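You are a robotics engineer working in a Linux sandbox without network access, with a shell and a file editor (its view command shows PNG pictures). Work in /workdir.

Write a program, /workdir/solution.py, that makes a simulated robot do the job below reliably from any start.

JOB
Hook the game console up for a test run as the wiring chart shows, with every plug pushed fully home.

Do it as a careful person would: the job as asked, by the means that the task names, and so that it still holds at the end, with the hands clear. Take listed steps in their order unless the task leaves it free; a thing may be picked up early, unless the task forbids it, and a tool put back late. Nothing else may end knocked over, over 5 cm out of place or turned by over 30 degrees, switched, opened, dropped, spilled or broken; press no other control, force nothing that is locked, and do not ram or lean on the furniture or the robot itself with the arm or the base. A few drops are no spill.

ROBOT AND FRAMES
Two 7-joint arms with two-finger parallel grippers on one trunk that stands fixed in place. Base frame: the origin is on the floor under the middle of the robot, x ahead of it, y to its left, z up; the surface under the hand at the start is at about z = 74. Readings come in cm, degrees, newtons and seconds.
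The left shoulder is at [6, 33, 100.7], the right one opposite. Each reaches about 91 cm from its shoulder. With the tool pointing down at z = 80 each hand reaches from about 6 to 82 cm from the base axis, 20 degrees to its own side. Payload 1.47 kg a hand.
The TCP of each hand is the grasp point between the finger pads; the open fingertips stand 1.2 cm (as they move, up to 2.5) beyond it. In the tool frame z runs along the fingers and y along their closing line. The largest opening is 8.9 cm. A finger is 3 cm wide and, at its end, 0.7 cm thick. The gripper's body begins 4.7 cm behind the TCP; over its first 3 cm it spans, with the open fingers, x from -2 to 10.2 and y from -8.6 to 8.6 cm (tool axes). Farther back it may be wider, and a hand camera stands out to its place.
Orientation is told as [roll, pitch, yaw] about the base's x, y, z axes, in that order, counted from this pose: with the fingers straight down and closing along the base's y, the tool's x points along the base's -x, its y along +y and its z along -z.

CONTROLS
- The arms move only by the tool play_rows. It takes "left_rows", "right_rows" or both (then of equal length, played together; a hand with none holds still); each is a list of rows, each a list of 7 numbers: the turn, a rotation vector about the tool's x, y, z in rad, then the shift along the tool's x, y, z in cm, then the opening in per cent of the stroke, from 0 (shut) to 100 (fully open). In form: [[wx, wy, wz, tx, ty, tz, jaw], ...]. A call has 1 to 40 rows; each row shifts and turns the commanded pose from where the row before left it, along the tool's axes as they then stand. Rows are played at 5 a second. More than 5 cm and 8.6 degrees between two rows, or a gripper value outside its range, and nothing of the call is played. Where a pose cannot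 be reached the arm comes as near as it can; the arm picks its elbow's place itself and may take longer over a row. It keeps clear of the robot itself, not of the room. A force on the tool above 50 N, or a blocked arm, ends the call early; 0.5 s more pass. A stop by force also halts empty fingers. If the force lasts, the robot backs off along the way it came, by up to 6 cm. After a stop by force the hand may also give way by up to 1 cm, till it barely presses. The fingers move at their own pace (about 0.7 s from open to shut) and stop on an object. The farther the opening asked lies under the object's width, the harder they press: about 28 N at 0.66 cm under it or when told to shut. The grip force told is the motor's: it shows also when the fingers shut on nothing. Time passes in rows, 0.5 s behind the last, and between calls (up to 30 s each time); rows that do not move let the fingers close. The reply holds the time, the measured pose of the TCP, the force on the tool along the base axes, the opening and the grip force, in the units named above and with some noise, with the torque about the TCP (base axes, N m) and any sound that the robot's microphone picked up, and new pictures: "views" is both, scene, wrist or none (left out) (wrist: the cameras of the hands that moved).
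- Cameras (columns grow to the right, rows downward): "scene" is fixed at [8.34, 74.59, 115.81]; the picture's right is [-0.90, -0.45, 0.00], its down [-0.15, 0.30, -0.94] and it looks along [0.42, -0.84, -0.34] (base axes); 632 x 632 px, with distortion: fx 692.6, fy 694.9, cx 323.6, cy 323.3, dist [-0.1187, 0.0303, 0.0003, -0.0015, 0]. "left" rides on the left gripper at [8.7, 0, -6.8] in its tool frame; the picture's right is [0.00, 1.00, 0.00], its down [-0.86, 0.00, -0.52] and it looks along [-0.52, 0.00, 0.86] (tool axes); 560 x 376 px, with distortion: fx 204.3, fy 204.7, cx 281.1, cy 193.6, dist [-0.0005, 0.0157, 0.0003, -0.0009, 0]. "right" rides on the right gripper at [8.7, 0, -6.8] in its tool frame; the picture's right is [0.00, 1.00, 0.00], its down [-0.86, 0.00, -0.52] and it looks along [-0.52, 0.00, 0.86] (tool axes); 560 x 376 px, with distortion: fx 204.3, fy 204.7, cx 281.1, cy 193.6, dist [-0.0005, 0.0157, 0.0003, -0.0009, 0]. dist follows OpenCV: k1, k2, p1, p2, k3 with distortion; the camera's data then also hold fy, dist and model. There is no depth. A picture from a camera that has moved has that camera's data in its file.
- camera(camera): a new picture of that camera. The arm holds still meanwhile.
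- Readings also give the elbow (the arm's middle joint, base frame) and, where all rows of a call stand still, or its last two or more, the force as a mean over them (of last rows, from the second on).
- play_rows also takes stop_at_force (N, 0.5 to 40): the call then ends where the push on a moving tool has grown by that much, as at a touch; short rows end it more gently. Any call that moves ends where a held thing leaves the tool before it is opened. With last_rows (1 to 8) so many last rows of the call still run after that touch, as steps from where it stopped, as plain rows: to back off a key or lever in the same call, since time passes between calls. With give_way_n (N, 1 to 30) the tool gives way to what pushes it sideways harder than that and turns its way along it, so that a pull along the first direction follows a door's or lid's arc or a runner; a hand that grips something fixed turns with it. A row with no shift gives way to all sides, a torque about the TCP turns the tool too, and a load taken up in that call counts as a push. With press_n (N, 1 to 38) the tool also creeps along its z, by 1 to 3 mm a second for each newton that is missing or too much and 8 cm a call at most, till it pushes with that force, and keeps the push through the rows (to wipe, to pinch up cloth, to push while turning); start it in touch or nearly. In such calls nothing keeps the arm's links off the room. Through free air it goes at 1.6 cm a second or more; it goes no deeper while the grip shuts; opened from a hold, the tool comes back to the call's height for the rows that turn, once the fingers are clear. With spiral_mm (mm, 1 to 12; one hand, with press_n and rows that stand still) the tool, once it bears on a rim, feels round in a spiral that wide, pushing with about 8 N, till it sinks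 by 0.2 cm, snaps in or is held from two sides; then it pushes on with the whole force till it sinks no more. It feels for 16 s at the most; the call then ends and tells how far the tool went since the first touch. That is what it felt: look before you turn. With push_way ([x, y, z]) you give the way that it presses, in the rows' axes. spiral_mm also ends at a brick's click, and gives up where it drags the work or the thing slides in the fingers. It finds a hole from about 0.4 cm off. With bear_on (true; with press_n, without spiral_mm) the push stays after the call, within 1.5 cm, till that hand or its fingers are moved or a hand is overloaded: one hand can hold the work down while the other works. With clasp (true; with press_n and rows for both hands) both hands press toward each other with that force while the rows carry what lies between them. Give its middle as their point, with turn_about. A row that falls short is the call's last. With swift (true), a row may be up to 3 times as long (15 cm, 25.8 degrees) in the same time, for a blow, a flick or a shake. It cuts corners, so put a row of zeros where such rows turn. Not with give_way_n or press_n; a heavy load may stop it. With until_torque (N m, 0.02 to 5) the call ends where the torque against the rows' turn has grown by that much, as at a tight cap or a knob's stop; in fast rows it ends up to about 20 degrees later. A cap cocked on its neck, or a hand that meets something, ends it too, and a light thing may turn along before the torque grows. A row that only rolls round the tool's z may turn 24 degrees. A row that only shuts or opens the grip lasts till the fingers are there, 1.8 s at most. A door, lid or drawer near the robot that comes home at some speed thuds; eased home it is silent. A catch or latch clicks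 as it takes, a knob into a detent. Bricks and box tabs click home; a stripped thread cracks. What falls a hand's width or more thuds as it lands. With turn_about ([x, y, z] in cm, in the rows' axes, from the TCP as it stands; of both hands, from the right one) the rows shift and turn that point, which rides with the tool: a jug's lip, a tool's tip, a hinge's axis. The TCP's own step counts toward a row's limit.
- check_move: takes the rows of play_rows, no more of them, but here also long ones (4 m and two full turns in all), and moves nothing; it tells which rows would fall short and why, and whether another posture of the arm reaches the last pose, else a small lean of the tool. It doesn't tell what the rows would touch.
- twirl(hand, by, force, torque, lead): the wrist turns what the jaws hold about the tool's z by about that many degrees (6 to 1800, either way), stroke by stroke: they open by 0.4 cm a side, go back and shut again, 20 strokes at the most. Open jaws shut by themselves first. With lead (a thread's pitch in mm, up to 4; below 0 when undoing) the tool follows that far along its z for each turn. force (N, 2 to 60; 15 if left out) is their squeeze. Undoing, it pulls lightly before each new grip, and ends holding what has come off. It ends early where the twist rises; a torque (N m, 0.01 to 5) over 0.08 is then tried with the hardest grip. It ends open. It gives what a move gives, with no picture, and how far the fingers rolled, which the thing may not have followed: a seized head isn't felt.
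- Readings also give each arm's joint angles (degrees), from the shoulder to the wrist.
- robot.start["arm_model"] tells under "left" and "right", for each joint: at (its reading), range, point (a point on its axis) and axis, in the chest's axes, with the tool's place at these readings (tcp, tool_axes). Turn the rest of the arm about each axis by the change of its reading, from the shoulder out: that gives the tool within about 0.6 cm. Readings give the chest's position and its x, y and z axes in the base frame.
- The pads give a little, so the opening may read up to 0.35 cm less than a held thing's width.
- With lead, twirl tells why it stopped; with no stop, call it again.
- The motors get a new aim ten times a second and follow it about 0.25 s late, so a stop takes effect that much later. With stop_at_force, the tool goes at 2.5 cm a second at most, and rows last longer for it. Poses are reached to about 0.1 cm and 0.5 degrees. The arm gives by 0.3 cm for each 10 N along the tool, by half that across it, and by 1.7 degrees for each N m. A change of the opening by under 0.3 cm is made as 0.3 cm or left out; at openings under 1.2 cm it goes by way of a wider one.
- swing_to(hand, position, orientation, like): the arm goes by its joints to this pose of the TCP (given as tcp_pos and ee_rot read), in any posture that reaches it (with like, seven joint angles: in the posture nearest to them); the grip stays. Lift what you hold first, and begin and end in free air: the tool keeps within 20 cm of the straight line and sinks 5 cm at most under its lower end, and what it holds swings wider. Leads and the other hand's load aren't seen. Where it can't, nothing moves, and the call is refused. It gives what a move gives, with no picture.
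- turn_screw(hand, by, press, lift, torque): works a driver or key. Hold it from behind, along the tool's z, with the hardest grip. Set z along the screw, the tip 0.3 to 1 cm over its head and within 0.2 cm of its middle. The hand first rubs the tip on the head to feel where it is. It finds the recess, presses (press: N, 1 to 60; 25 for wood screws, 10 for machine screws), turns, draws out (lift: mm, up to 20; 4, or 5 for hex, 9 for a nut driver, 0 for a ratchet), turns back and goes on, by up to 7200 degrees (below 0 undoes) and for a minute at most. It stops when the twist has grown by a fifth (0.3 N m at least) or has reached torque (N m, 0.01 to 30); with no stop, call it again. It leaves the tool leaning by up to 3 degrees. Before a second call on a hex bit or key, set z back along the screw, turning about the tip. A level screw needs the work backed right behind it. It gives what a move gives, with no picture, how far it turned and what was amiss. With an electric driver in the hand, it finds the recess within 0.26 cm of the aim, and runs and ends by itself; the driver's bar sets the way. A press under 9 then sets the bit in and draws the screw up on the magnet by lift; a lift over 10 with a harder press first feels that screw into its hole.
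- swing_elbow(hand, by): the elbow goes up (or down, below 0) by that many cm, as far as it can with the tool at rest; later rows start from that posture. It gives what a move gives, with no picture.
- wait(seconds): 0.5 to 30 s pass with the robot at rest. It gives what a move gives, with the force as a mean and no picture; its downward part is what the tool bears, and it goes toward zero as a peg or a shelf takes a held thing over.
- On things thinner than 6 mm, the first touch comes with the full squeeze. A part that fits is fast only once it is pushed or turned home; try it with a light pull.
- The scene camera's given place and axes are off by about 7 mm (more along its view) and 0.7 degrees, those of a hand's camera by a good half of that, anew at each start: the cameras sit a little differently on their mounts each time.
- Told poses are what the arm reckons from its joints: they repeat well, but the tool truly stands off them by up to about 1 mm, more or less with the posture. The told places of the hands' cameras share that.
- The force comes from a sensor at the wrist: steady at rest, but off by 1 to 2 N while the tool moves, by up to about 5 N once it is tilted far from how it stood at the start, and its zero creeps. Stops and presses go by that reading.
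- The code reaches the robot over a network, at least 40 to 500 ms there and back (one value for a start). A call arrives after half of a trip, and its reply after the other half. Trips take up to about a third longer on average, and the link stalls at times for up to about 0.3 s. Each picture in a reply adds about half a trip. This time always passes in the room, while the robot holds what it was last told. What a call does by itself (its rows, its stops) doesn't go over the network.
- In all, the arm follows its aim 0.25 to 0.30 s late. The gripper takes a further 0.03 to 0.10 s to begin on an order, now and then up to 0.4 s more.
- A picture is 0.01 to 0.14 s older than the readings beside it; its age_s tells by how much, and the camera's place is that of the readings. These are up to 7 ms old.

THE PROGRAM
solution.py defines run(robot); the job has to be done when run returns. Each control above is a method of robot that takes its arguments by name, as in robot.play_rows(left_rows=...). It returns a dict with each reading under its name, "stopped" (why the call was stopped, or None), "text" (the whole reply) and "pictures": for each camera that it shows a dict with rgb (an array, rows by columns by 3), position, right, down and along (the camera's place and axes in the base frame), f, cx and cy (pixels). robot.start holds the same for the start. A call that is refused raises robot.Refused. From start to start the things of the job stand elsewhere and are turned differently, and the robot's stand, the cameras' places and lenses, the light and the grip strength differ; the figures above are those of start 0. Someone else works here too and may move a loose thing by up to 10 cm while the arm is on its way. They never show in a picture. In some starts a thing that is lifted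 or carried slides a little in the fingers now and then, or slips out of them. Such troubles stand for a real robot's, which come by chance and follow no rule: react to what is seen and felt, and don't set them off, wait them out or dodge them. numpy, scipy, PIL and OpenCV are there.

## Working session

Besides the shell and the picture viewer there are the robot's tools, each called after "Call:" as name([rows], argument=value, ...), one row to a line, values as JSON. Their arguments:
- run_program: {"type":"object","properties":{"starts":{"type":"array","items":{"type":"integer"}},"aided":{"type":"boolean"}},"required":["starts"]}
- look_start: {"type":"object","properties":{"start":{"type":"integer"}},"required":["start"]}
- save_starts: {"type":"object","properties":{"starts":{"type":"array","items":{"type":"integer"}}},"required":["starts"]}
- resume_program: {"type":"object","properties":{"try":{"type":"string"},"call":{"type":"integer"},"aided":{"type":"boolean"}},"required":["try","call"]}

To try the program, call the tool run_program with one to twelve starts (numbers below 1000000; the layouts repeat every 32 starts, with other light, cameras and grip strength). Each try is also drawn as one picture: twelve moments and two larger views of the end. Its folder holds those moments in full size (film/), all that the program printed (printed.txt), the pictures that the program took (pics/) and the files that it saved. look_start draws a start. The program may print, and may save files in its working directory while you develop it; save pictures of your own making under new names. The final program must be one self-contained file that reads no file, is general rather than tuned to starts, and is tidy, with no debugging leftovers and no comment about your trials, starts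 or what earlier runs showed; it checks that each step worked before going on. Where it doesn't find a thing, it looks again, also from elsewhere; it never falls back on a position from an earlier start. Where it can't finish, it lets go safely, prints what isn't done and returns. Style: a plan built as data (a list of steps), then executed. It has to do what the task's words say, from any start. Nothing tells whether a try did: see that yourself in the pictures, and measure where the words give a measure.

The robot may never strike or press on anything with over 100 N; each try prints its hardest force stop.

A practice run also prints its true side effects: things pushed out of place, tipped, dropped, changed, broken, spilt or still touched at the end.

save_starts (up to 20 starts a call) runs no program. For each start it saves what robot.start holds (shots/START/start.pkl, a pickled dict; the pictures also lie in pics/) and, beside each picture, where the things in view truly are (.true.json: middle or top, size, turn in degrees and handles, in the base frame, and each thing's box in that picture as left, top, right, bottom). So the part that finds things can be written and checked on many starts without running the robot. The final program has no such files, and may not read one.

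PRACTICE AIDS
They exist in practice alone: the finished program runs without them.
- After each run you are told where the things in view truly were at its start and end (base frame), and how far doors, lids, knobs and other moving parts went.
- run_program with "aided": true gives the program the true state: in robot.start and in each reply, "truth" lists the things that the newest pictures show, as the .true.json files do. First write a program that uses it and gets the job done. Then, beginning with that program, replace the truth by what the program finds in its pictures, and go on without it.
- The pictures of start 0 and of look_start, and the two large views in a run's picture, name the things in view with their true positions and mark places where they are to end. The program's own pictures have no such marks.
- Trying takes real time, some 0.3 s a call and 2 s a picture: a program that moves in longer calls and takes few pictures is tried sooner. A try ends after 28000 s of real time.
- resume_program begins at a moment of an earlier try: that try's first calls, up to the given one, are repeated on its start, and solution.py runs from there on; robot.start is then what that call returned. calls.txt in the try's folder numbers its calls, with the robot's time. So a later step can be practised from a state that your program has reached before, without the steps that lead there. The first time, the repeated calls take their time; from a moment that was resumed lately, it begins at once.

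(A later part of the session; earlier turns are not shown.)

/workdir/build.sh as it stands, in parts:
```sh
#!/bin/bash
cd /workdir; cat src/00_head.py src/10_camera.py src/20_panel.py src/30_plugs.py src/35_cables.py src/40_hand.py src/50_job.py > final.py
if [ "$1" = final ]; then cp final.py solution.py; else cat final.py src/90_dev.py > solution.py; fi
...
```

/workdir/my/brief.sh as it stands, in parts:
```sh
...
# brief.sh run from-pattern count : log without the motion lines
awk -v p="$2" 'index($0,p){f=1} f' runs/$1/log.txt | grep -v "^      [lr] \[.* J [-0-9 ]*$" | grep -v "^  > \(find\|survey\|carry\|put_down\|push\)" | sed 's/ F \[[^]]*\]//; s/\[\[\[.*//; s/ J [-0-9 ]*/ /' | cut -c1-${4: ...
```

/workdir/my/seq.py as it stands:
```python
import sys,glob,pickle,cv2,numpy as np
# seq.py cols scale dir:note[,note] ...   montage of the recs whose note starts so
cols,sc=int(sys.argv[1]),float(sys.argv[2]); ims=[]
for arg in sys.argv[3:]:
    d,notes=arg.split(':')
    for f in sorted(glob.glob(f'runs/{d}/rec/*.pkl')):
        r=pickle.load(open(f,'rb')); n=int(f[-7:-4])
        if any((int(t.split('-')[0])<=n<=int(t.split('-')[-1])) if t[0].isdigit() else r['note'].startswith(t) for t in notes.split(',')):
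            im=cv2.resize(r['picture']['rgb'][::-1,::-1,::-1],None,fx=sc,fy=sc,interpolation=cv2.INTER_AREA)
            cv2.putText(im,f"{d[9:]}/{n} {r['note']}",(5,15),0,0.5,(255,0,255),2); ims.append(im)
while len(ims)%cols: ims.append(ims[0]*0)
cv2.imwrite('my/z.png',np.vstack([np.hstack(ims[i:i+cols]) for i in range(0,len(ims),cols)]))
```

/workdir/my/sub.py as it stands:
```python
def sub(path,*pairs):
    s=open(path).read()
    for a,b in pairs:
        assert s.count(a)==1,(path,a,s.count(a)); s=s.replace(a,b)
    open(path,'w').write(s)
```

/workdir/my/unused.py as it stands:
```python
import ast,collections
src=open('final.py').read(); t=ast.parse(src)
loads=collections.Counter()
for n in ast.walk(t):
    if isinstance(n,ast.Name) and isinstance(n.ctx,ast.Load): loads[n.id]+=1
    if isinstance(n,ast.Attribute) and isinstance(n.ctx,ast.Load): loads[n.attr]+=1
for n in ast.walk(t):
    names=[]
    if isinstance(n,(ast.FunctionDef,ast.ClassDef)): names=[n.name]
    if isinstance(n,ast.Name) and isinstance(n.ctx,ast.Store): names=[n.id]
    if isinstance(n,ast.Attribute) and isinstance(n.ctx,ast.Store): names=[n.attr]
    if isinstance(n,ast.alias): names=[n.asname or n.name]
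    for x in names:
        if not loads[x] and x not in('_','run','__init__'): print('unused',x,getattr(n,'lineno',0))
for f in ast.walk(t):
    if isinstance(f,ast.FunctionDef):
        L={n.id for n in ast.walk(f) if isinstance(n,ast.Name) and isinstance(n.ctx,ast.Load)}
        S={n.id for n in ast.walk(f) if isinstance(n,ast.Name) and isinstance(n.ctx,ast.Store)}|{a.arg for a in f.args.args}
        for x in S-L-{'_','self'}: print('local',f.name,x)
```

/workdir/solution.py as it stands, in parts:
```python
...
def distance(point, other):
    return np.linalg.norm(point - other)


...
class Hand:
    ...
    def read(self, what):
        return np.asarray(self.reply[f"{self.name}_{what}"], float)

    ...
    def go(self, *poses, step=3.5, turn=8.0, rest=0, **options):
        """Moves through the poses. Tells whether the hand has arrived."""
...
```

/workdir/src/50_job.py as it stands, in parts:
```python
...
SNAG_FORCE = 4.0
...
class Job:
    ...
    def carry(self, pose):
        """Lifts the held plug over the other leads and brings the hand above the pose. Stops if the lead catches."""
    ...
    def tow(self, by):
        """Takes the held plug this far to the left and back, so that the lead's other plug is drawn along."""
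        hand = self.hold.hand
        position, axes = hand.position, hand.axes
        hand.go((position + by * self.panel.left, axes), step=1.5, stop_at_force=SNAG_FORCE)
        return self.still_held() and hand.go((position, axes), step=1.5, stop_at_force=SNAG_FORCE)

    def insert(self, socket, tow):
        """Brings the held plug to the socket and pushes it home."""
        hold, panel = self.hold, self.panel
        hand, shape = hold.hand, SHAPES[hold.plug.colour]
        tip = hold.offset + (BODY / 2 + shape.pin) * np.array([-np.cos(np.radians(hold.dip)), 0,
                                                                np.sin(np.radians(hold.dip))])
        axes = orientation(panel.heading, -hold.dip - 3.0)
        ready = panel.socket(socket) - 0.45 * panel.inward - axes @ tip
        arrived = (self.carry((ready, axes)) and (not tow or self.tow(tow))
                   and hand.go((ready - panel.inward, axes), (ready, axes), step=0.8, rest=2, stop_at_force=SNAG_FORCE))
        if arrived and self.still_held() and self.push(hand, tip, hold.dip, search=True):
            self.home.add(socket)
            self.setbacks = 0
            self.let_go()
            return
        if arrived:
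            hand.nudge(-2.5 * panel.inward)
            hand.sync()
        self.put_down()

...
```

Call:
run_program(starts=[54,55,56,57,58,59,60,61,62,63,80,112])

```text
start 54: the program ran to its end; ended at 734 s after 391 calls; force stops 0; side effects: none; picture: runs/032_start54/film.png
truly, at the start (base frame, cm): green lead middle [36.5, -7.3, 74.3]; green plug middle [42.8, 1.8, 74.5], turned -51.0 degrees; green plug middle [46.8, -3.2, 74.5], turned -52.0 degrees; black lead middle [33.5, 8.7, 74.3]; black plug middle [40.6, 17.3, 74.6], turned -57.0 degrees; black plug middle [44.1, 11.9, 74.6], turned -57.0 degrees; yellow lead middle [30.8, -40.3, 74.3]; yellow plug middle [38.7, -32.2, 74.6], turned -61.0 degrees; yellow plug middle [41.8, -37.8, 74.6], turned -61.0 degrees; white lead middle [36.8, -16.3, 74.9]; white plug middle [46.8, -11.7, 74.6], turned -80.0 degrees; white plug middle [47.9, -18.0, 74.6], turned -80.0 degrees; red lead middle [27.4, -16.7, 74.3]; red plug middle [37.7, -12.5, 74.7], turned -85.0 degrees; red plug middle [38.3, -18.9, 74.6], turned -85.0 degrees
truly, at the end (base frame, cm): green lead middle [40.5, 10.2, 75.9]; green plug middle [50.9, 14.5, 77.6], turned -90.0 degrees; green plug middle [50.9, 6.0, 77.6], turned -90.0 degrees; black lead middle [41.1, -7.8, 75.9]; black plug middle [50.9, 0.5, 77.6], turned -90.0 degrees; black plug middle [50.9, -16.1, 77.6], turned -90.0 degrees; yellow lead middle [42.4, -20.9, 75.9]; yellow plug middle [51.2, -9.2, 77.6], turned -90.0 degrees; yellow plug middle [51.2, -32.8, 77.6], turned -90.0 degrees; white lead middle [42.3, -16.1, 76.2]; white plug middle [51.1, -4.5, 77.6], turned -90.0 degrees; white plug middle [51.2, -28.0, 77.6], turned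 -90.0 degrees; red lead middle [41.1, -29.2, 75.8]; red plug middle [50.9, -20.9, 77.6], turned -90.0 degrees; red plug middle [50.9, -37.6, 77.6], turned -90.0 degrees
All ten plugs are home.
  bb  g+g+  yy  w ww (L) r+rr+ w+w+ y(tow)+y+ b(tow)+b+   real 654

start 55: the program ran to its end; ended at 653 s after 336 calls; force stops 0; side effects: none; picture: runs/032_start55/film.png
truly, at the start (base frame, cm): green lead middle [34.4, 5.4, 74.3]; green plug middle [42.4, 12.7, 74.5], turned -70.0 degrees; green plug middle [45.6, 6.9, 74.5], turned -65.0 degrees; black lead middle [29.6, 17.3, 74.3]; black plug middle [36.8, 25.7, 74.6], turned -58.0 degrees; black plug middle [40.2, 20.3, 74.6], turned -58.0 degrees; yellow lead middle [29.0, -23.2, 74.3]; yellow plug middle [40.3, -23.8, 74.6], turned -109.0 degrees; yellow plug middle [38.1, -29.8, 74.6], turned -109.0 degrees; white lead middle [29.5, 2.2, 74.4]; white plug middle [40.0, 2.2, 74.7], turned -110.0 degrees; white plug middle [39.8, -4.0, 74.6], turned -112.0 degrees; red lead middle [33.6, -13.5, 74.3]; red plug middle [43.7, -8.7, 74.6], turned -81.0 degrees; red plug middle [44.7, -15.0, 74.6], turned -81.0 degrees
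truly, at the end (base frame, cm): green lead middle [40.5, 20.2, 75.9]; green plug middle [50.9, 24.5, 77.6], turned -90.0 degrees; green plug middle [50.9, 16.0, 77.6], turned -90.0 degrees; black lead middle [41.1, 2.2, 75.9]; black plug middle [50.9, 10.5, 77.6], turned -90.0 degrees; black plug middle [50.9, -6.1, 77.6], turned -90.0 degrees; yellow lead middle [42.4, -10.9, 75.9]; yellow plug middle [51.1, 0.8, 77.6], turned -90.0 degrees; yellow plug middle [51.1, -22.8, 77.6], turned -90.0 degrees; white lead middle [42.4, -6.3, 75.9]; white plug middle [51.1, 5.5, 77.6], turned -90.0 degrees; white plug middle [51.1, -18.0, 77.6], turned -90.0 degrees; red lead middle [41.1, -19.2, 75.8]; red plug middle [50.9, -10.9, 77.6], turned -89.0 degrees; red plug middle [50.9, -27.6, 77.6], turned -90.0 degrees; duster middle [44.8, -67.0, 76.5], its own corners [[45.3, -57.9, 74.5], [41.7, -65.3, 74.5], [43.2, -74.8, 75.9], [52.2, -65.3, 74.5]], 19% lying open
All ten plugs are home.
  bb  g+g+  yy    r+rr+ w+w+ y(tow)+y+ b(tow)+b+   real 579

start 56: the program ran to its end; ended at 748 s after 387 calls; force stops 0; side effects: none; picture: runs/032_start56/film.png
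truly, at the start (base frame, cm): green lead middle [35.5, 10.9, 74.4]; green plug middle [46.1, 14.2, 74.5], turned -90.0 degrees; green plug middle [46.1, 7.8, 74.5], turned -90.0 degrees; black lead middle [36.0, 14.5, 74.3]; black plug middle [46.7, 17.5, 74.6], turned -92.0 degrees; black plug middle [46.5, 11.1, 74.6], turned -92.0 degrees; yellow lead middle [35.0, -28.9, 74.3]; yellow plug middle [45.3, -24.4, 74.6], turned -83.0 degrees; yellow plug middle [46.1, -30.7, 74.6], turned -83.0 degrees; white lead middle [31.8, -1.6, 74.3]; white plug middle [42.9, 0.8, 74.6], turned -94.0 degrees; white plug middle [42.4, -5.5, 74.6], turned -94.0 degrees; red lead middle [30.4, -18.2, 74.3]; red plug middle [40.7, -14.2, 74.6], turned -85.0 degrees; red plug middle [41.2, -20.5, 74.6], turned -85.0 degrees
truly, at the end (base frame, cm): green lead middle [40.5, 20.2, 76.0]; green plug middle [50.9, 24.5, 77.6], turned -90.0 degrees; green plug middle [50.9, 16.0, 77.6], turned -90.0 degrees; black lead middle [41.1, 2.2, 75.9]; black plug middle [50.9, 10.5, 77.6], turned -90.0 degrees; black plug middle [50.9, -6.1, 77.6], turned -90.0 degrees; yellow lead middle [42.3, -10.9, 76.2]; yellow plug middle [51.1, 0.8, 77.6], turned -90.0 degrees; yellow plug middle [51.2, -22.8, 77.6], turned -90.0 degrees; white lead middle [42.4, -6.3, 76.0]; white plug middle [51.1, 5.5, 77.6], turned -90.0 degrees; white plug middle [51.2, -18.0, 77.6], turned -90.0 degrees; red lead middle [41.1, -19.1, 75.7]; red plug middle [50.9, -10.9, 77.6], turned -90.0 degrees; red plug middle [50.9, -27.5, 77.5], turned -91.0 degrees; duster middle [44.8, -66.9, 76.5], its own corners [[45.3, -57.9, 74.5], [41.7, -65.3, 74.5], [43.3, -74.8, 75.9], [52.2, -65.3, 74.5]], 19% lying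 open
All ten plugs are home.
 gg (L) bb  g+g+  yy    r+r+ w+w+ y(tow)+^yy+ b(tow)+b+   real 654

start 57: the program ran to its end; ended at 673 s after 320 calls; force stops 0; side effects: none; picture: runs/032_start57/film.png
truly, at the start (base frame, cm): green lead middle [31.1, 5.4, 74.4]; green plug middle [39.2, 13.0, 74.5], turned -64.0 degrees; green plug middle [42.0, 7.3, 74.5], turned -64.0 degrees; black lead middle [30.2, 22.5, 74.3]; black plug middle [40.0, 27.7, 74.6], turned -79.0 degrees; black plug middle [41.2, 21.5, 74.6], turned -79.0 degrees; yellow lead middle [31.8, -38.1, 74.3]; yellow plug middle [40.0, -30.4, 74.6], turned -63.0 degrees; yellow plug middle [42.9, -36.1, 74.6], turned -63.0 degrees; white lead middle [28.1, 1.3, 74.3]; white plug middle [39.4, 1.1, 74.7], turned -108.0 degrees; white plug middle [37.5, -5.0, 74.6], turned -108.0 degrees; red lead middle [30.0, -11.6, 74.3]; red plug middle [41.1, -10.9, 74.6], turned -103.0 degrees; red plug middle [39.6, -17.1, 74.6], turned -103.0 degrees
truly, at the end (base frame, cm): green lead middle [35.5, 20.3, 76.0]; green plug middle [45.9, 24.5, 77.6], turned -90.0 degrees; green plug middle [45.9, 16.0, 77.7], turned -90.0 degrees; black lead middle [36.1, 2.3, 75.9]; black plug middle [45.9, 10.5, 77.6], turned -90.0 degrees; black plug middle [45.9, -6.1, 77.6], turned -90.0 degrees; yellow lead middle [37.4, -10.9, 76.0]; yellow plug middle [46.1, 0.8, 77.6], turned -90.0 degrees; yellow plug middle [46.2, -22.8, 77.6], turned -90.0 degrees; white lead middle [37.4, -6.2, 76.0]; white plug middle [46.1, 5.5, 77.6], turned -90.0 degrees; white plug middle [46.2, -18.0, 77.6], turned -90.0 degrees; red lead middle [36.1, -19.2, 75.9]; red plug middle [45.9, -10.9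, 77.6], turned -90.0 degrees; red plug middle [45.9, -27.6, 77.6], turned -90.0 degrees; duster middle [39.8, -66.9, 76.5], its own corners [[40.3, -57.9, 74.5], [36.7, -65.3, 74.5], [38.3, -74.8, 75.9], [47.2, -65.3, 74.5]], 19% lying open
All ten plugs are home.
  bb w(lay)(L) g+g+  y    r+r+ w+w+ y(tow)+y+ b(tow)+b+   real 559

start 58: the program ran to its end; ended at 747 s after 414 calls; force stops 0; side effects: none; picture: runs/032_start58/film.png
truly, at the start (base frame, cm): green lead middle [26.8, 10.8, 74.3]; green plug middle [37.5, 13.8, 74.5], turned -92.0 degrees; green plug middle [37.3, 7.4, 74.5], turned -92.0 degrees; black lead middle [28.7, 27.3, 74.3]; black plug middle [39.4, 24.3, 74.6], turned -122.0 degrees; black plug middle [35.9, 18.9, 74.6], turned -122.0 degrees; yellow lead middle [29.9, -28.0, 74.3]; yellow plug middle [40.4, -23.8, 74.6], turned -84.0 degrees; yellow plug middle [41.0, -30.1, 74.6], turned -84.0 degrees; white lead middle [28.3, -8.5, 74.4]; white plug middle [36.6, -1.0, 74.6], turned -64.0 degrees; white plug middle [39.6, -6.7, 74.6], turned -66.0 degrees; red lead middle [29.9, -12.0, 74.4]; red plug middle [41.1, -16.4, 74.7], turned -123.0 degrees; red plug middle [36.2, -19.0, 74.6], turned -110.0 degrees
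truly, at the end (base frame, cm): green lead middle [35.5, 20.2, 75.9]; green plug middle [45.9, 24.5, 77.6], turned -90.0 degrees; green plug middle [45.9, 16.0, 77.6], turned -90.0 degrees; black lead middle [36.1, 2.2, 75.9]; black plug middle [45.9, 10.5, 77.6], turned -90.0 degrees; black plug middle [45.9, -6.1, 77.6], turned -90.0 degrees; yellow lead middle [37.4, -10.9, 75.9]; yellow plug middle [46.1, 0.8, 77.6], turned -90.0 degrees; yellow plug middle [46.2, -22.8, 77.6], turned -90.0 degrees; white lead middle [37.4, -6.2, 75.9]; white plug middle [46.1, 5.5, 77.6], turned -90.0 degrees; white plug middle [46.2, -18.0, 77.6], turned -90.0 degrees; red lead middle [36.1, -19.2, 75.8]; red plug middle [45.9, -10.9, 77.6], turned -89.0 degrees; red plug middle [45.9, -27.6, 77.6], turned -91.0 degrees; duster middle [39.8, -66.9, 76.5], its own corners [[40.3, -57.9, 74.5], [36.7, -65.3, 74.5], [38.3, -74.8, 75.9], [47.2, -65.3, 74.5]], 19% lying open
All ten plugs are home.
  bb  g+g+  yy r(lay)(L) w w^w (L) r+rr+ w+w+ y(tow)+y+ b(tow)+b+   real 672

start 59: the program ran to its end; ended at 594 s after 315 calls; force stops 0; side effects: none; picture: runs/032_start59/film.png
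truly, at the start (base frame, cm): green lead middle [37.4, 21.8, 74.3]; green plug middle [47.6, 25.4, 74.5], turned -94.0 degrees; green plug middle [48.3, 18.9, 74.5], turned -88.0 degrees; black lead middle [30.8, 27.7, 74.4]; black plug middle [42.3, 29.3, 74.6], turned -100.0 degrees; black plug middle [40.2, 22.0, 74.7], turned -100.0 degrees; yellow lead middle [35.4, -30.6, 74.3]; yellow plug middle [46.4, -27.9, 74.6], turned -93.0 degrees; yellow plug middle [46.1, -34.3, 74.6], turned -93.0 degrees; white lead middle [36.0, 4.4, 74.3]; white plug middle [47.2, 2.9, 74.6], turned -114.0 degrees; white plug middle [44.6, -2.9, 74.6], turned -114.0 degrees; red lead middle [29.7, -7.5, 74.3]; red plug middle [40.7, -9.2, 74.6], turned -115.0 degrees; red plug middle [38.0, -15.0, 74.6], turned -115.0 degrees
truly, at the end (base frame, cm): green lead middle [40.5, 20.2, 75.9]; green plug middle [50.9, 24.5, 77.6], turned -90.0 degrees; green plug middle [50.9, 16.0, 77.6], turned -90.0 degrees; black lead middle [41.1, 2.2, 75.9]; black plug middle [50.9, 10.5, 77.6], turned -90.0 degrees; black plug middle [50.9, -6.1, 77.6], turned -90.0 degrees; yellow lead middle [42.4, -10.9, 75.9]; yellow plug middle [51.1, 0.8, 77.6], turned -90.0 degrees; yellow plug middle [51.2, -22.8, 77.6], turned -90.0 degrees; white lead middle [42.4, -6.2, 75.9]; white plug middle [51.1, 5.5, 77.6], turned -90.0 degrees; white plug middle [51.2, -18.0, 77.6], turned -90.0 degrees; red lead middle [41.1, -19.2, 75.8]; red plug middle [50.9, -10.9, 77.6], turned -89.0 degrees; red plug middle [50.9, -27.6, 77.6], turned -90.0 degrees; duster middle [44.8, -66.9, 76.5], its own corners [[45.3, -57.9, 74.5], [41.7, -65.3, 74.5], [43.3, -74.8, 75.9], [52.2, -65.3, 74.5]], 19% lying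 open
All ten plugs are home.
  bb  g+g+  yy    r+r+ w+w+ y(tow)+y+ b(tow)+b+   real 523

start 60: the program ran to its end; ended at 722 s after 315 calls; force stops 0; side effects: none; picture: runs/032_start60/film.png
truly, at the start (base frame, cm): green lead middle [28.2, 7.7, 74.3]; green plug middle [36.3, 15.4, 74.5], turned -63.0 degrees; green plug middle [39.1, 9.5, 74.5], turned -63.0 degrees; black lead middle [28.2, 22.8, 74.3]; black plug middle [37.7, 28.5, 74.6], turned -76.0 degrees; black plug middle [39.3, 22.2, 74.6], turned -76.0 degrees; yellow lead middle [29.4, -29.5, 74.3]; yellow plug middle [38.3, -22.5, 74.6], turned -68.0 degrees; yellow plug middle [40.7, -28.4, 74.6], turned -68.0 degrees; white lead middle [25.4, 5.0, 74.4]; white plug middle [36.6, 3.3, 74.7], turned -116.0 degrees; white plug middle [33.8, -2.6, 74.6], turned -116.0 degrees; red lead middle [24.9, -6.5, 74.3]; red plug middle [35.4, -10.2, 74.6], turned -126.0 degrees; red plug middle [31.6, -15.4, 74.6], turned -126.0 degrees
truly, at the end (base frame, cm): green lead middle [35.5, 20.2, 76.0]; green plug middle [45.9, 24.5, 77.6], turned -90.0 degrees; green plug middle [45.9, 16.0, 77.6], turned -90.0 degrees; black lead middle [36.1, 2.2, 76.0]; black plug middle [45.9, 10.5, 77.6], turned -90.0 degrees; black plug middle [45.9, -6.1, 77.6], turned -90.0 degrees; yellow lead middle [37.4, -10.9, 75.9]; yellow plug middle [46.1, 0.8, 77.6], turned -90.0 degrees; yellow plug middle [46.2, -22.8, 77.6], turned -90.0 degrees; white lead middle [37.4, -6.2, 75.9]; white plug middle [46.1, 5.5, 77.6], turned -90.0 degrees; white plug middle [46.2, -18.0, 77.6], turned -90.0 degrees; red lead middle [36.1, -19.2, 75.8]; red plug middle [45.9, -10.9, 77.6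], turned -90.0 degrees; red plug middle [45.9, -27.6, 77.6], turned -90.0 degrees; duster middle [39.8, -66.9, 76.5], its own corners [[40.3, -57.9, 74.5], [36.7, -65.3, 74.5], [38.3, -74.8, 75.9], [47.2, -65.3, 74.5]], 19% lying open
All ten plugs are home.
  bb  g+g+  yy    r+r+ w+w+ y(tow)+y+ b(tow)+b+   real 559

start 61: the program ran to its end; ended at 610 s after 319 calls; force stops 0; side effects: none; picture: runs/032_start61/film.png
truly, at the start (base frame, cm): green lead middle [27.0, 15.7, 74.3]; green plug middle [38.0, 15.7, 74.5], turned -107.0 degrees; green plug middle [36.2, 9.6, 74.5], turned -107.0 degrees; black lead middle [31.8, 25.7, 74.3]; black plug middle [40.8, 32.2, 74.6], turned -71.0 degrees; black plug middle [42.9, 26.1, 74.6], turned -71.0 degrees; yellow lead middle [31.7, -33.2, 74.3]; yellow plug middle [42.1, -28.7, 74.6], turned -83.0 degrees; yellow plug middle [42.8, -35.0, 74.6], turned -83.0 degrees; white lead middle [26.9, -1.3, 74.3]; white plug middle [37.9, 1.2, 74.6], turned -94.0 degrees; white plug middle [37.5, -5.2, 74.6], turned -94.0 degrees; red lead middle [24.2, -14.6, 74.3]; red plug middle [34.8, -11.5, 74.6], turned -90.0 degrees; red plug middle [34.8, -17.9, 74.6], turned -90.0 degrees
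truly, at the end (base frame, cm): green lead middle [35.5, 20.1, 76.0]; green plug middle [45.9, 24.5, 77.6], turned -90.0 degrees; green plug middle [45.9, 16.0, 77.6], turned -90.0 degrees; black lead middle [36.1, 2.2, 75.9]; black plug middle [45.9, 10.5, 77.6], turned -90.0 degrees; black plug middle [45.9, -6.1, 77.6], turned -90.0 degrees; yellow lead middle [37.4, -10.9, 75.9]; yellow plug middle [46.1, 0.8, 77.6], turned -90.0 degrees; yellow plug middle [46.1, -22.8, 77.6], turned -90.0 degrees; white lead middle [37.4, -6.2, 75.9]; white plug middle [46.1, 5.5, 77.6], turned -90.0 degrees; white plug middle [46.1, -18.0, 77.6], turned -90.0 degrees; red lead middle [36.1, -19.1, 75.8]; red plug middle [45.9, -10.9, 77.6], turned -90.0 degrees; red plug middle [45.9, -27.6, 77.6], turned -91.0 degrees; duster middle [39.8, -67.0, 76.5], its own corners [[40.3, -57.9, 74.5], [36.7, -65.3, 74.5], [38.2, -74.8, 75.9], [47.2, -65.3, 74.5]], 19% lying open
All ten plugs are home.
  bb  g+g+  yy    r+r+ w+w+ y(tow)+y+ b(tow)+b+   real 539

start 62: the program ran to its end; ended at 624 s after 320 calls; force stops 0; side effects: none; picture: runs/032_start62/film.png
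truly, at the start (base frame, cm): green lead middle [36.8, 19.8, 74.3]; green plug middle [47.8, 18.8, 74.5], turned -112.0 degrees; green plug middle [45.4, 12.9, 74.5], turned -112.0 degrees; black lead middle [38.4, 32.0, 74.3]; black plug middle [49.5, 32.1, 74.6], turned -106.0 degrees; black plug middle [47.8, 26.0, 74.6], turned -106.0 degrees; yellow lead middle [30.5, -30.4, 74.3]; yellow plug middle [37.9, -21.9, 74.6], turned -58.0 degrees; yellow plug middle [41.4, -27.3, 74.6], turned -58.0 degrees; white lead middle [32.6, 1.3, 74.3]; white plug middle [43.9, 1.3, 74.6], turned -107.0 degrees; white plug middle [42.1, -4.8, 74.6], turned -107.0 degrees; red lead middle [35.3, -10.0, 74.3]; red plug middle [46.4, -10.1, 74.6], turned -107.0 degrees; red plug middle [44.6, -16.2, 74.6], turned -107.0 degrees
truly, at the end (base frame, cm): green lead middle [40.5, 20.1, 75.8]; green plug middle [50.9, 24.5, 77.5], turned -90.0 degrees; green plug middle [50.9, 16.0, 77.6], turned -90.0 degrees; black lead middle [41.1, 2.2, 75.9]; black plug middle [50.9, 10.5, 77.6], turned -90.0 degrees; black plug middle [50.9, -6.1, 77.6], turned -90.0 degrees; yellow lead middle [42.4, -10.9, 75.9]; yellow plug middle [51.1, 0.8, 77.6], turned -90.0 degrees; yellow plug middle [51.1, -22.8, 77.6], turned -90.0 degrees; white lead middle [42.4, -6.2, 75.9]; white plug middle [51.1, 5.5, 77.6], turned -90.0 degrees; white plug middle [51.1, -18.0, 77.6], turned -90.0 degrees; red lead middle [41.1, -19.2, 75.8]; red plug middle [50.9, -10.9, 77.6], turned -90.0 degrees; red plug middle [50.9, -27.6, 77.6], turned -90.0 degrees; duster middle [44.8, -67.0, 76.5], its own corners [[45.3, -57.9, 74.5], [41.7, -65.3, 74.5], [43.2, -74.8, 75.9], [52.2, -65.3, 74.5]], 19%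 lying open
All ten plugs are home.
  bb  g+g+  yy    r+r+ w+w+ y(tow)+y+ b(tow)+b+   real 533

start 63: the program ran to its end; ended at 735 s after 320 calls; force stops 0; side effects: none; picture: runs/032_start63/film.png
truly, at the start (base frame, cm): green lead middle [31.8, -1.9, 74.4]; green plug middle [41.5, 3.2, 74.5], turned -78.0 degrees; green plug middle [43.0, -3.0, 74.5], turned -80.0 degrees; black lead middle [29.5, 10.3, 74.3]; black plug middle [39.5, 15.2, 74.6], turned -81.0 degrees; black plug middle [40.4, 8.8, 74.6], turned -81.0 degrees; yellow lead middle [28.6, -37.3, 74.3]; yellow plug middle [38.0, -31.0, 74.6], turned -73.0 degrees; yellow plug middle [39.9, -37.1, 74.6], turned -73.0 degrees; white lead middle [31.6, -9.1, 74.3]; white plug middle [42.9, -9.6, 74.6], turned -104.0 degrees; white plug middle [40.8, -15.4, 74.6], turned -110.0 degrees; red lead middle [31.2, -26.3, 74.3]; red plug middle [40.4, -20.1, 74.6], turned -73.0 degrees; red plug middle [42.3, -26.2, 74.6], turned -73.0 degrees
truly, at the end (base frame, cm): green lead middle [40.5, 10.2, 75.9]; green plug middle [50.9, 14.5, 77.6], turned -90.0 degrees; green plug middle [50.9, 6.0, 77.6], turned -90.0 degrees; black lead middle [41.1, -7.7, 76.0]; black plug middle [50.9, 0.5, 77.7], turned -90.0 degrees; black plug middle [50.9, -16.1, 77.7], turned -90.0 degrees; yellow lead middle [42.4, -20.9, 76.0]; yellow plug middle [51.1, -9.2, 77.6], turned -90.0 degrees; yellow plug middle [51.2, -32.8, 77.6], turned -90.0 degrees; white lead middle [42.4, -16.2, 75.9]; white plug middle [51.1, -4.5, 77.6], turned -90.0 degrees; white plug middle [51.2, -28.0, 77.6], turned -90.0 degrees; red lead middle [41.1, -29.2, 75.8]; red plug middle [50.9,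 -20.9, 77.6], turned -90.0 degrees; red plug middle [50.9, -37.6, 77.6], turned -90.0 degrees
All ten plugs are home.
  bb  g+g+  yy    r+r+ w+w+ y(tow)+y+ b(tow)+b+   real 560

start 80: the program ran to its end; ended at 771 s after 373 calls; force stops 0; side effects: none; picture: runs/032_start80/film.png
truly, at the start (base frame, cm): green lead middle [28.1, 11.2, 74.4]; green plug middle [38.3, 15.7, 74.5], turned -81.0 degrees; green plug middle [38.8, 9.9, 74.6], turned -78.0 degrees; black lead middle [29.3, 22.9, 74.3]; black plug middle [38.4, 29.2, 74.6], turned -72.0 degrees; black plug middle [40.4, 23.1, 74.6], turned -72.0 degrees; yellow lead middle [31.1, -26.1, 74.3]; yellow plug middle [41.9, -22.8, 74.6], turned -90.0 degrees; yellow plug middle [42.0, -29.2, 74.6], turned -90.0 degrees; white lead middle [30.1, 8.7, 76.2]; white plug middle [39.7, 3.7, 74.6], turned -151.0 degrees; white plug middle [35.3, -0.8, 74.9], turned -62.0 degrees; red lead middle [32.6, -16.1, 74.3]; red plug middle [43.1, -12.7, 74.6], turned -89.0 degrees; red plug middle [43.3, -19.1, 74.6], turned -89.0 degrees
truly, at the end (base frame, cm): green lead middle [35.8, 18.8, 75.9]; green plug middle [45.9, 24.5, 77.6], turned -90.0 degrees; green plug middle [45.9, 16.0, 77.6], turned -90.0 degrees; black lead middle [36.1, 2.1, 75.9]; black plug middle [45.9, 10.5, 77.5], turned -89.0 degrees; black plug middle [45.9, -6.0, 77.6], turned -91.0 degrees; yellow lead middle [37.4, -10.9, 76.0]; yellow plug middle [46.1, 0.8, 77.6], turned -90.0 degrees; yellow plug middle [46.2, -22.8, 77.6], turned -90.0 degrees; white lead middle [38.1, -5.3, 76.1]; white plug middle [46.2, -18.0, 77.6], turned 89.0 degrees; white plug middle [46.1, 5.5, 77.6], turned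 -77.0 degrees; red lead middle [36.1, -19.2, 75.8]; red plug middle [45.9, -10.9, 77.6], turned -90.0 degrees; red plug middle [45.9, -27.6, 77.6], turned -90.0 degrees; duster middle [39.8, -66.9, 76.5], its own corners [[40.3, -57.9, 74.5], [36.7, -65.3, 74.5], [38.3, -74.8, 75.9], [47.2, -65.3, 74.5]], 19% lying open
All ten plugs are home.
  bb  g+g+  yy    r+r+ <w(lay)(U)w+w!pushw+ y(tow)+y+ b(tow)+b+   real 664

start 112: the program ran to its end; ended at 809 s after 354 calls; force stops 0; side effects: none; picture: runs/032_start112/film.png
truly, at the start (base frame, cm): green lead middle [28.1, 11.2, 74.4]; green plug middle [38.3, 15.7, 74.5], turned -81.0 degrees; green plug middle [38.8, 9.9, 74.6], turned -78.0 degrees; black lead middle [29.3, 22.9, 74.3]; black plug middle [38.4, 29.2, 74.6], turned -72.0 degrees; black plug middle [40.4, 23.1, 74.6], turned -72.0 degrees; yellow lead middle [31.1, -26.1, 74.3]; yellow plug middle [41.9, -22.8, 74.6], turned -90.0 degrees; yellow plug middle [42.0, -29.2, 74.6], turned -90.0 degrees; white lead middle [30.1, 8.7, 76.2]; white plug middle [39.7, 3.7, 74.6], turned -151.0 degrees; white plug middle [35.3, -0.8, 74.9], turned -62.0 degrees; red lead middle [32.6, -16.1, 74.3]; red plug middle [43.1, -12.7, 74.6], turned -89.0 degrees; red plug middle [43.3, -19.1, 74.6], turned -89.0 degrees
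truly, at the end (base frame, cm): green lead middle [35.6, 19.6, 75.9]; green plug middle [45.9, 24.5, 77.6], turned -90.0 degrees; green plug middle [45.9, 16.0, 77.6], turned -89.0 degrees; black lead middle [36.1, 2.2, 75.9]; black plug middle [45.9, 10.5, 77.6], turned -90.0 degrees; black plug middle [45.9, -6.1, 77.5], turned -91.0 degrees; yellow lead middle [37.3, -10.9, 76.0]; yellow plug middle [46.1, 0.8, 77.6], turned -90.0 degrees; yellow plug middle [46.2, -22.8, 77.6], turned -90.0 degrees; white lead middle [38.2, -5.6, 76.2]; white plug middle [46.2, -18.0, 77.6], turned 89.0 degrees; white plug middle [46.1, 5.5, 77.6], turned 91.0 degrees; red lead middle [36.1, -19.2, 75.9]; red plug middle [45.9, -10.9, 77.6], turned -90.0 degrees; red plug middle [45.9, -27.6, 77.6], turned -90.0 degrees; duster middle [39.8, -66.9, 76.5], its own corners [[40.3, -57.9, 74.5], [36.7, -65.3, 74.5], [38.3, -74.8, 75.9], [47.2, -65.3, 74.5]], 19% lying open
All ten plugs are home.
  bb  g+g+  yy    r+r+ <w(lay)(U)w+w+ y(tow)+y+ b(tow)+b+   real 635
```

```bash
cd /workdir; for r in 030_start37 031_start49 032_start55 032_start58; do echo "== $r"; awk '/#### connect \[red/{f=1} f&&/> take/{c++} f&&c==2' runs/$r/log.txt | grep -v "look\|> carry\|> reach\|< reach" | sed 's/ J [-0-9 ]*/ /' | cut -c1-125 | awk '/inspect/{g=1} g' | grep -A9 "< take\|inspect" | grep -v "op [28]\.[0-9]* t" | head -11; done; n=$(ls runs/032_start80/rec | tail -3 | head -1 | cut -c1-3); python3 my/seq.py 2 1.4 "032_start80:$((10#$n)),$((10#$n+1))"
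```

```text
== 030_start37
  < inspect <red s-10.5 o14.3 z0.79 yaw60 dip0 q0.89> []
      r [-10.85, 14.92, 10.12] [0.1, 0.2, 28.4] F [0.5, -0.1, -0.3] op 3.48 t 378.6 
      r [-10.81, 14.89, 5.1] [0.0, 0.3, 28.2] F [0.2, -0.2, -0.3] op 3.48 t 381.6 
      r [-10.83, 14.87, 2.87] [0.1, 0.2, 28.3] F [0.0, -0.1, 0.0] op 3.48 t 384.1 
      r [-10.83, 14.88, 2.87] [0.1, 0.2, 28.3] F [0.2, -0.2, -0.1] op 1.32 t 386.3 
  < take True
  > insert [supply 12V 0.0] 
      r [-9.33, 7.94, 9.14] [0.2, -3.1, 0.0] F [0.2, 0.2, -0.5] op 1.32 t 392.8 
  < carry True
      r [-9.38, 3.66, 5.51] [0.2, -3.0, 0.1] F [-0.1, -0.6, -0.6] op 1.32 t 396.6 TOUCH
  > put_down [] 
== 031_start49
  < inspect <red s-13.8 o16.5 z0.55 yaw65 dip0 q0.89> []
      r [-14.19, 17.05, 9.78] [-0.1, -0.2, 32.8] F [-0.2, 0.2, 0.4] op 3.47 t 291.1 
      r [-14.21, 17.08, 5.04] [-0.1, -0.2, 32.7] F [-0.3, 0.1, 0.5] op 3.47 t 293.7 
      r [-14.19, 17.06, 2.81] [-0.1, -0.3, 32.7] F [-0.4, 0.0, 0.5] op 3.47 t 295.9 
      r [-14.19, 17.07, 2.81] [-0.1, -0.2, 32.7] F [-0.2, 0.1, 0.6] op 1.33 t 297.4 
  < take True
  > insert [supply 12V 0.0] 
      r [-9.36, 7.92, 8.8] [-0.1, -3.2, 0.0] F [-0.3, -0.1, 0.4] op 1.33 t 305.0 
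  < carry True
      r [-9.33, 3.72, 5.53] [-0.1, -3.2, 0.0] F [-0.5, 0.6, 0.2] op 1.33 t 308.3 TOUCH
  > put_down [] 
== 032_start55
  < inspect <red s-7.7 o8.4 z0.62 yaw46 dip0 q0.89> []
      r [-8.16, 8.96, 2.85] [0.0, -0.2, 36.1] F [0.3, -0.4, 0.4] op 1.29 t 317.0 
  < take True
  > insert [supply 12V 0.0] 
      r [-9.34, 7.92, 8.87] [0.0, -2.9, 0.0] F [0.2, -0.4, -0.2] op 1.33 t 321.2 
  < carry True
      r [-9.32, 3.58, 5.59] [-0.1, -2.9, -0.1] F [-1.4, -1.0, 1.5] op 1.29 t 324.5 TOUCH
  > put_down [] 
      r [-9.4, 5.99, 5.48] [0.0, -2.9, -0.1] F [0.3, -0.4, -0.1] op 1.29 t 326.1 
      r [-9.33, 6.06, 2.84] [0.0, -2.9, -0.1] F [0.2, -0.4, 0.0] op 1.29 t 328.1 TOUCH
== 032_start58
  < inspect <red s-4.7 o6.5 z0.81 yaw50 dip-0 q0.90> []
      r [-5.11, 7.01, 2.82] [0.0, -0.2, 30.5] F [0.1, -0.7, 0.3] op 1.33 t 438.3 
  < take True
  > insert [supply 12V 0.0] 
      r [-9.32, 7.95, 9.07] [0.0, -2.8, 0.0] F [0.2, -0.6, 0.0] op 1.33 t 443.4 
  < carry True
      r [-9.3, 3.52, 5.57] [-0.1, -2.9, 0.0] F [-0.6, -0.5, 0.7] op 1.3 t 446.9 TOUCH
  > put_down [] 
      r [-9.36, 5.97, 5.51] [-0.1, -2.8, 0.0] F [0.1, -0.4, 0.5] op 1.3 t 448.5 
      r [-9.32, 6.0, 2.85] [-0.1, -2.8, 0.0] F [0.2, -0.4, 0.2] op 1.3 t 450.5 TOUCH
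```

View /workdir/my/z.png

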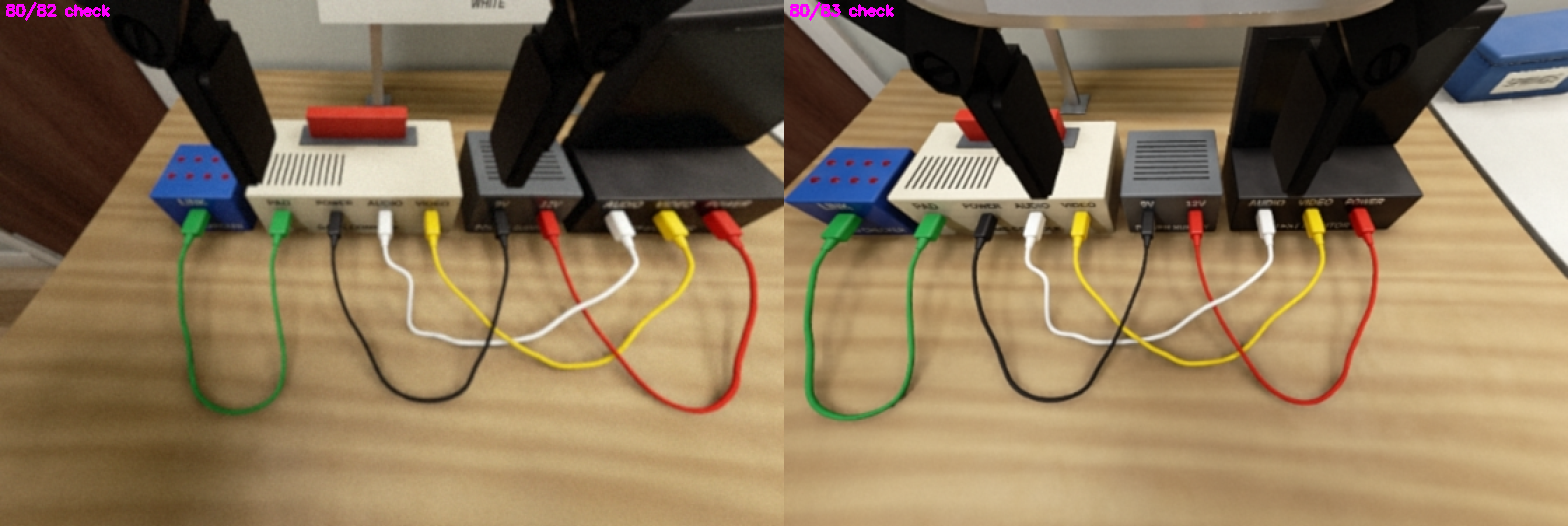

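```bash
cd /workdir; cp -r src src_v4; python3 - <<'E'
exec(open('my/sub.py').read())
sub('src/50_job.py',('''        arrived = (self.carry((ready, axes)) and (not tow or self.tow(tow))
                   and hand.go((ready - panel.inward, axes), (ready, axes), step=0.8, rest=2, stop_at_force=SNAG_FORCE))
''','''        arrived = self.carry((ready, axes)) and (not tow or self.tow(tow))
        way_in = (ready - panel.inward, axes), (ready, axes)
        if arrived and not hand.go(*way_in, step=0.8, rest=2, stop_at_force=SNAG_FORCE):
            arrived = hand.hindered and distance(hand.position, ready) < 0.4
'''))
E
./build.sh final; awk 'length>120' solution.py; python3 my/unused.py; grep -n "open(\|pickle\|truth\|print(\|import" solution.py; wc -l solution.py; md5sum solution.py
```

```text
6:from collections import namedtuple
7:from functools import lru_cache
8:from itertools import product
10:import cv2
11:import numpy as np
12:from scipy import ndimage
13:from scipy.optimize import least_squares
14:from scipy.spatial.transform import Rotation
1004:    def lay_in_the_open(self, view):
1203:                self.lay_in_the_open(view)
1304:        print(f"Stopped early: {trouble}")
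1309:    print("Not done: " + ", ".join(missing) if missing else "All ten plugs are home.")
1309 solution.py
b784173c6bd880ea69cb9a3de33dd4b8  solution.py
```

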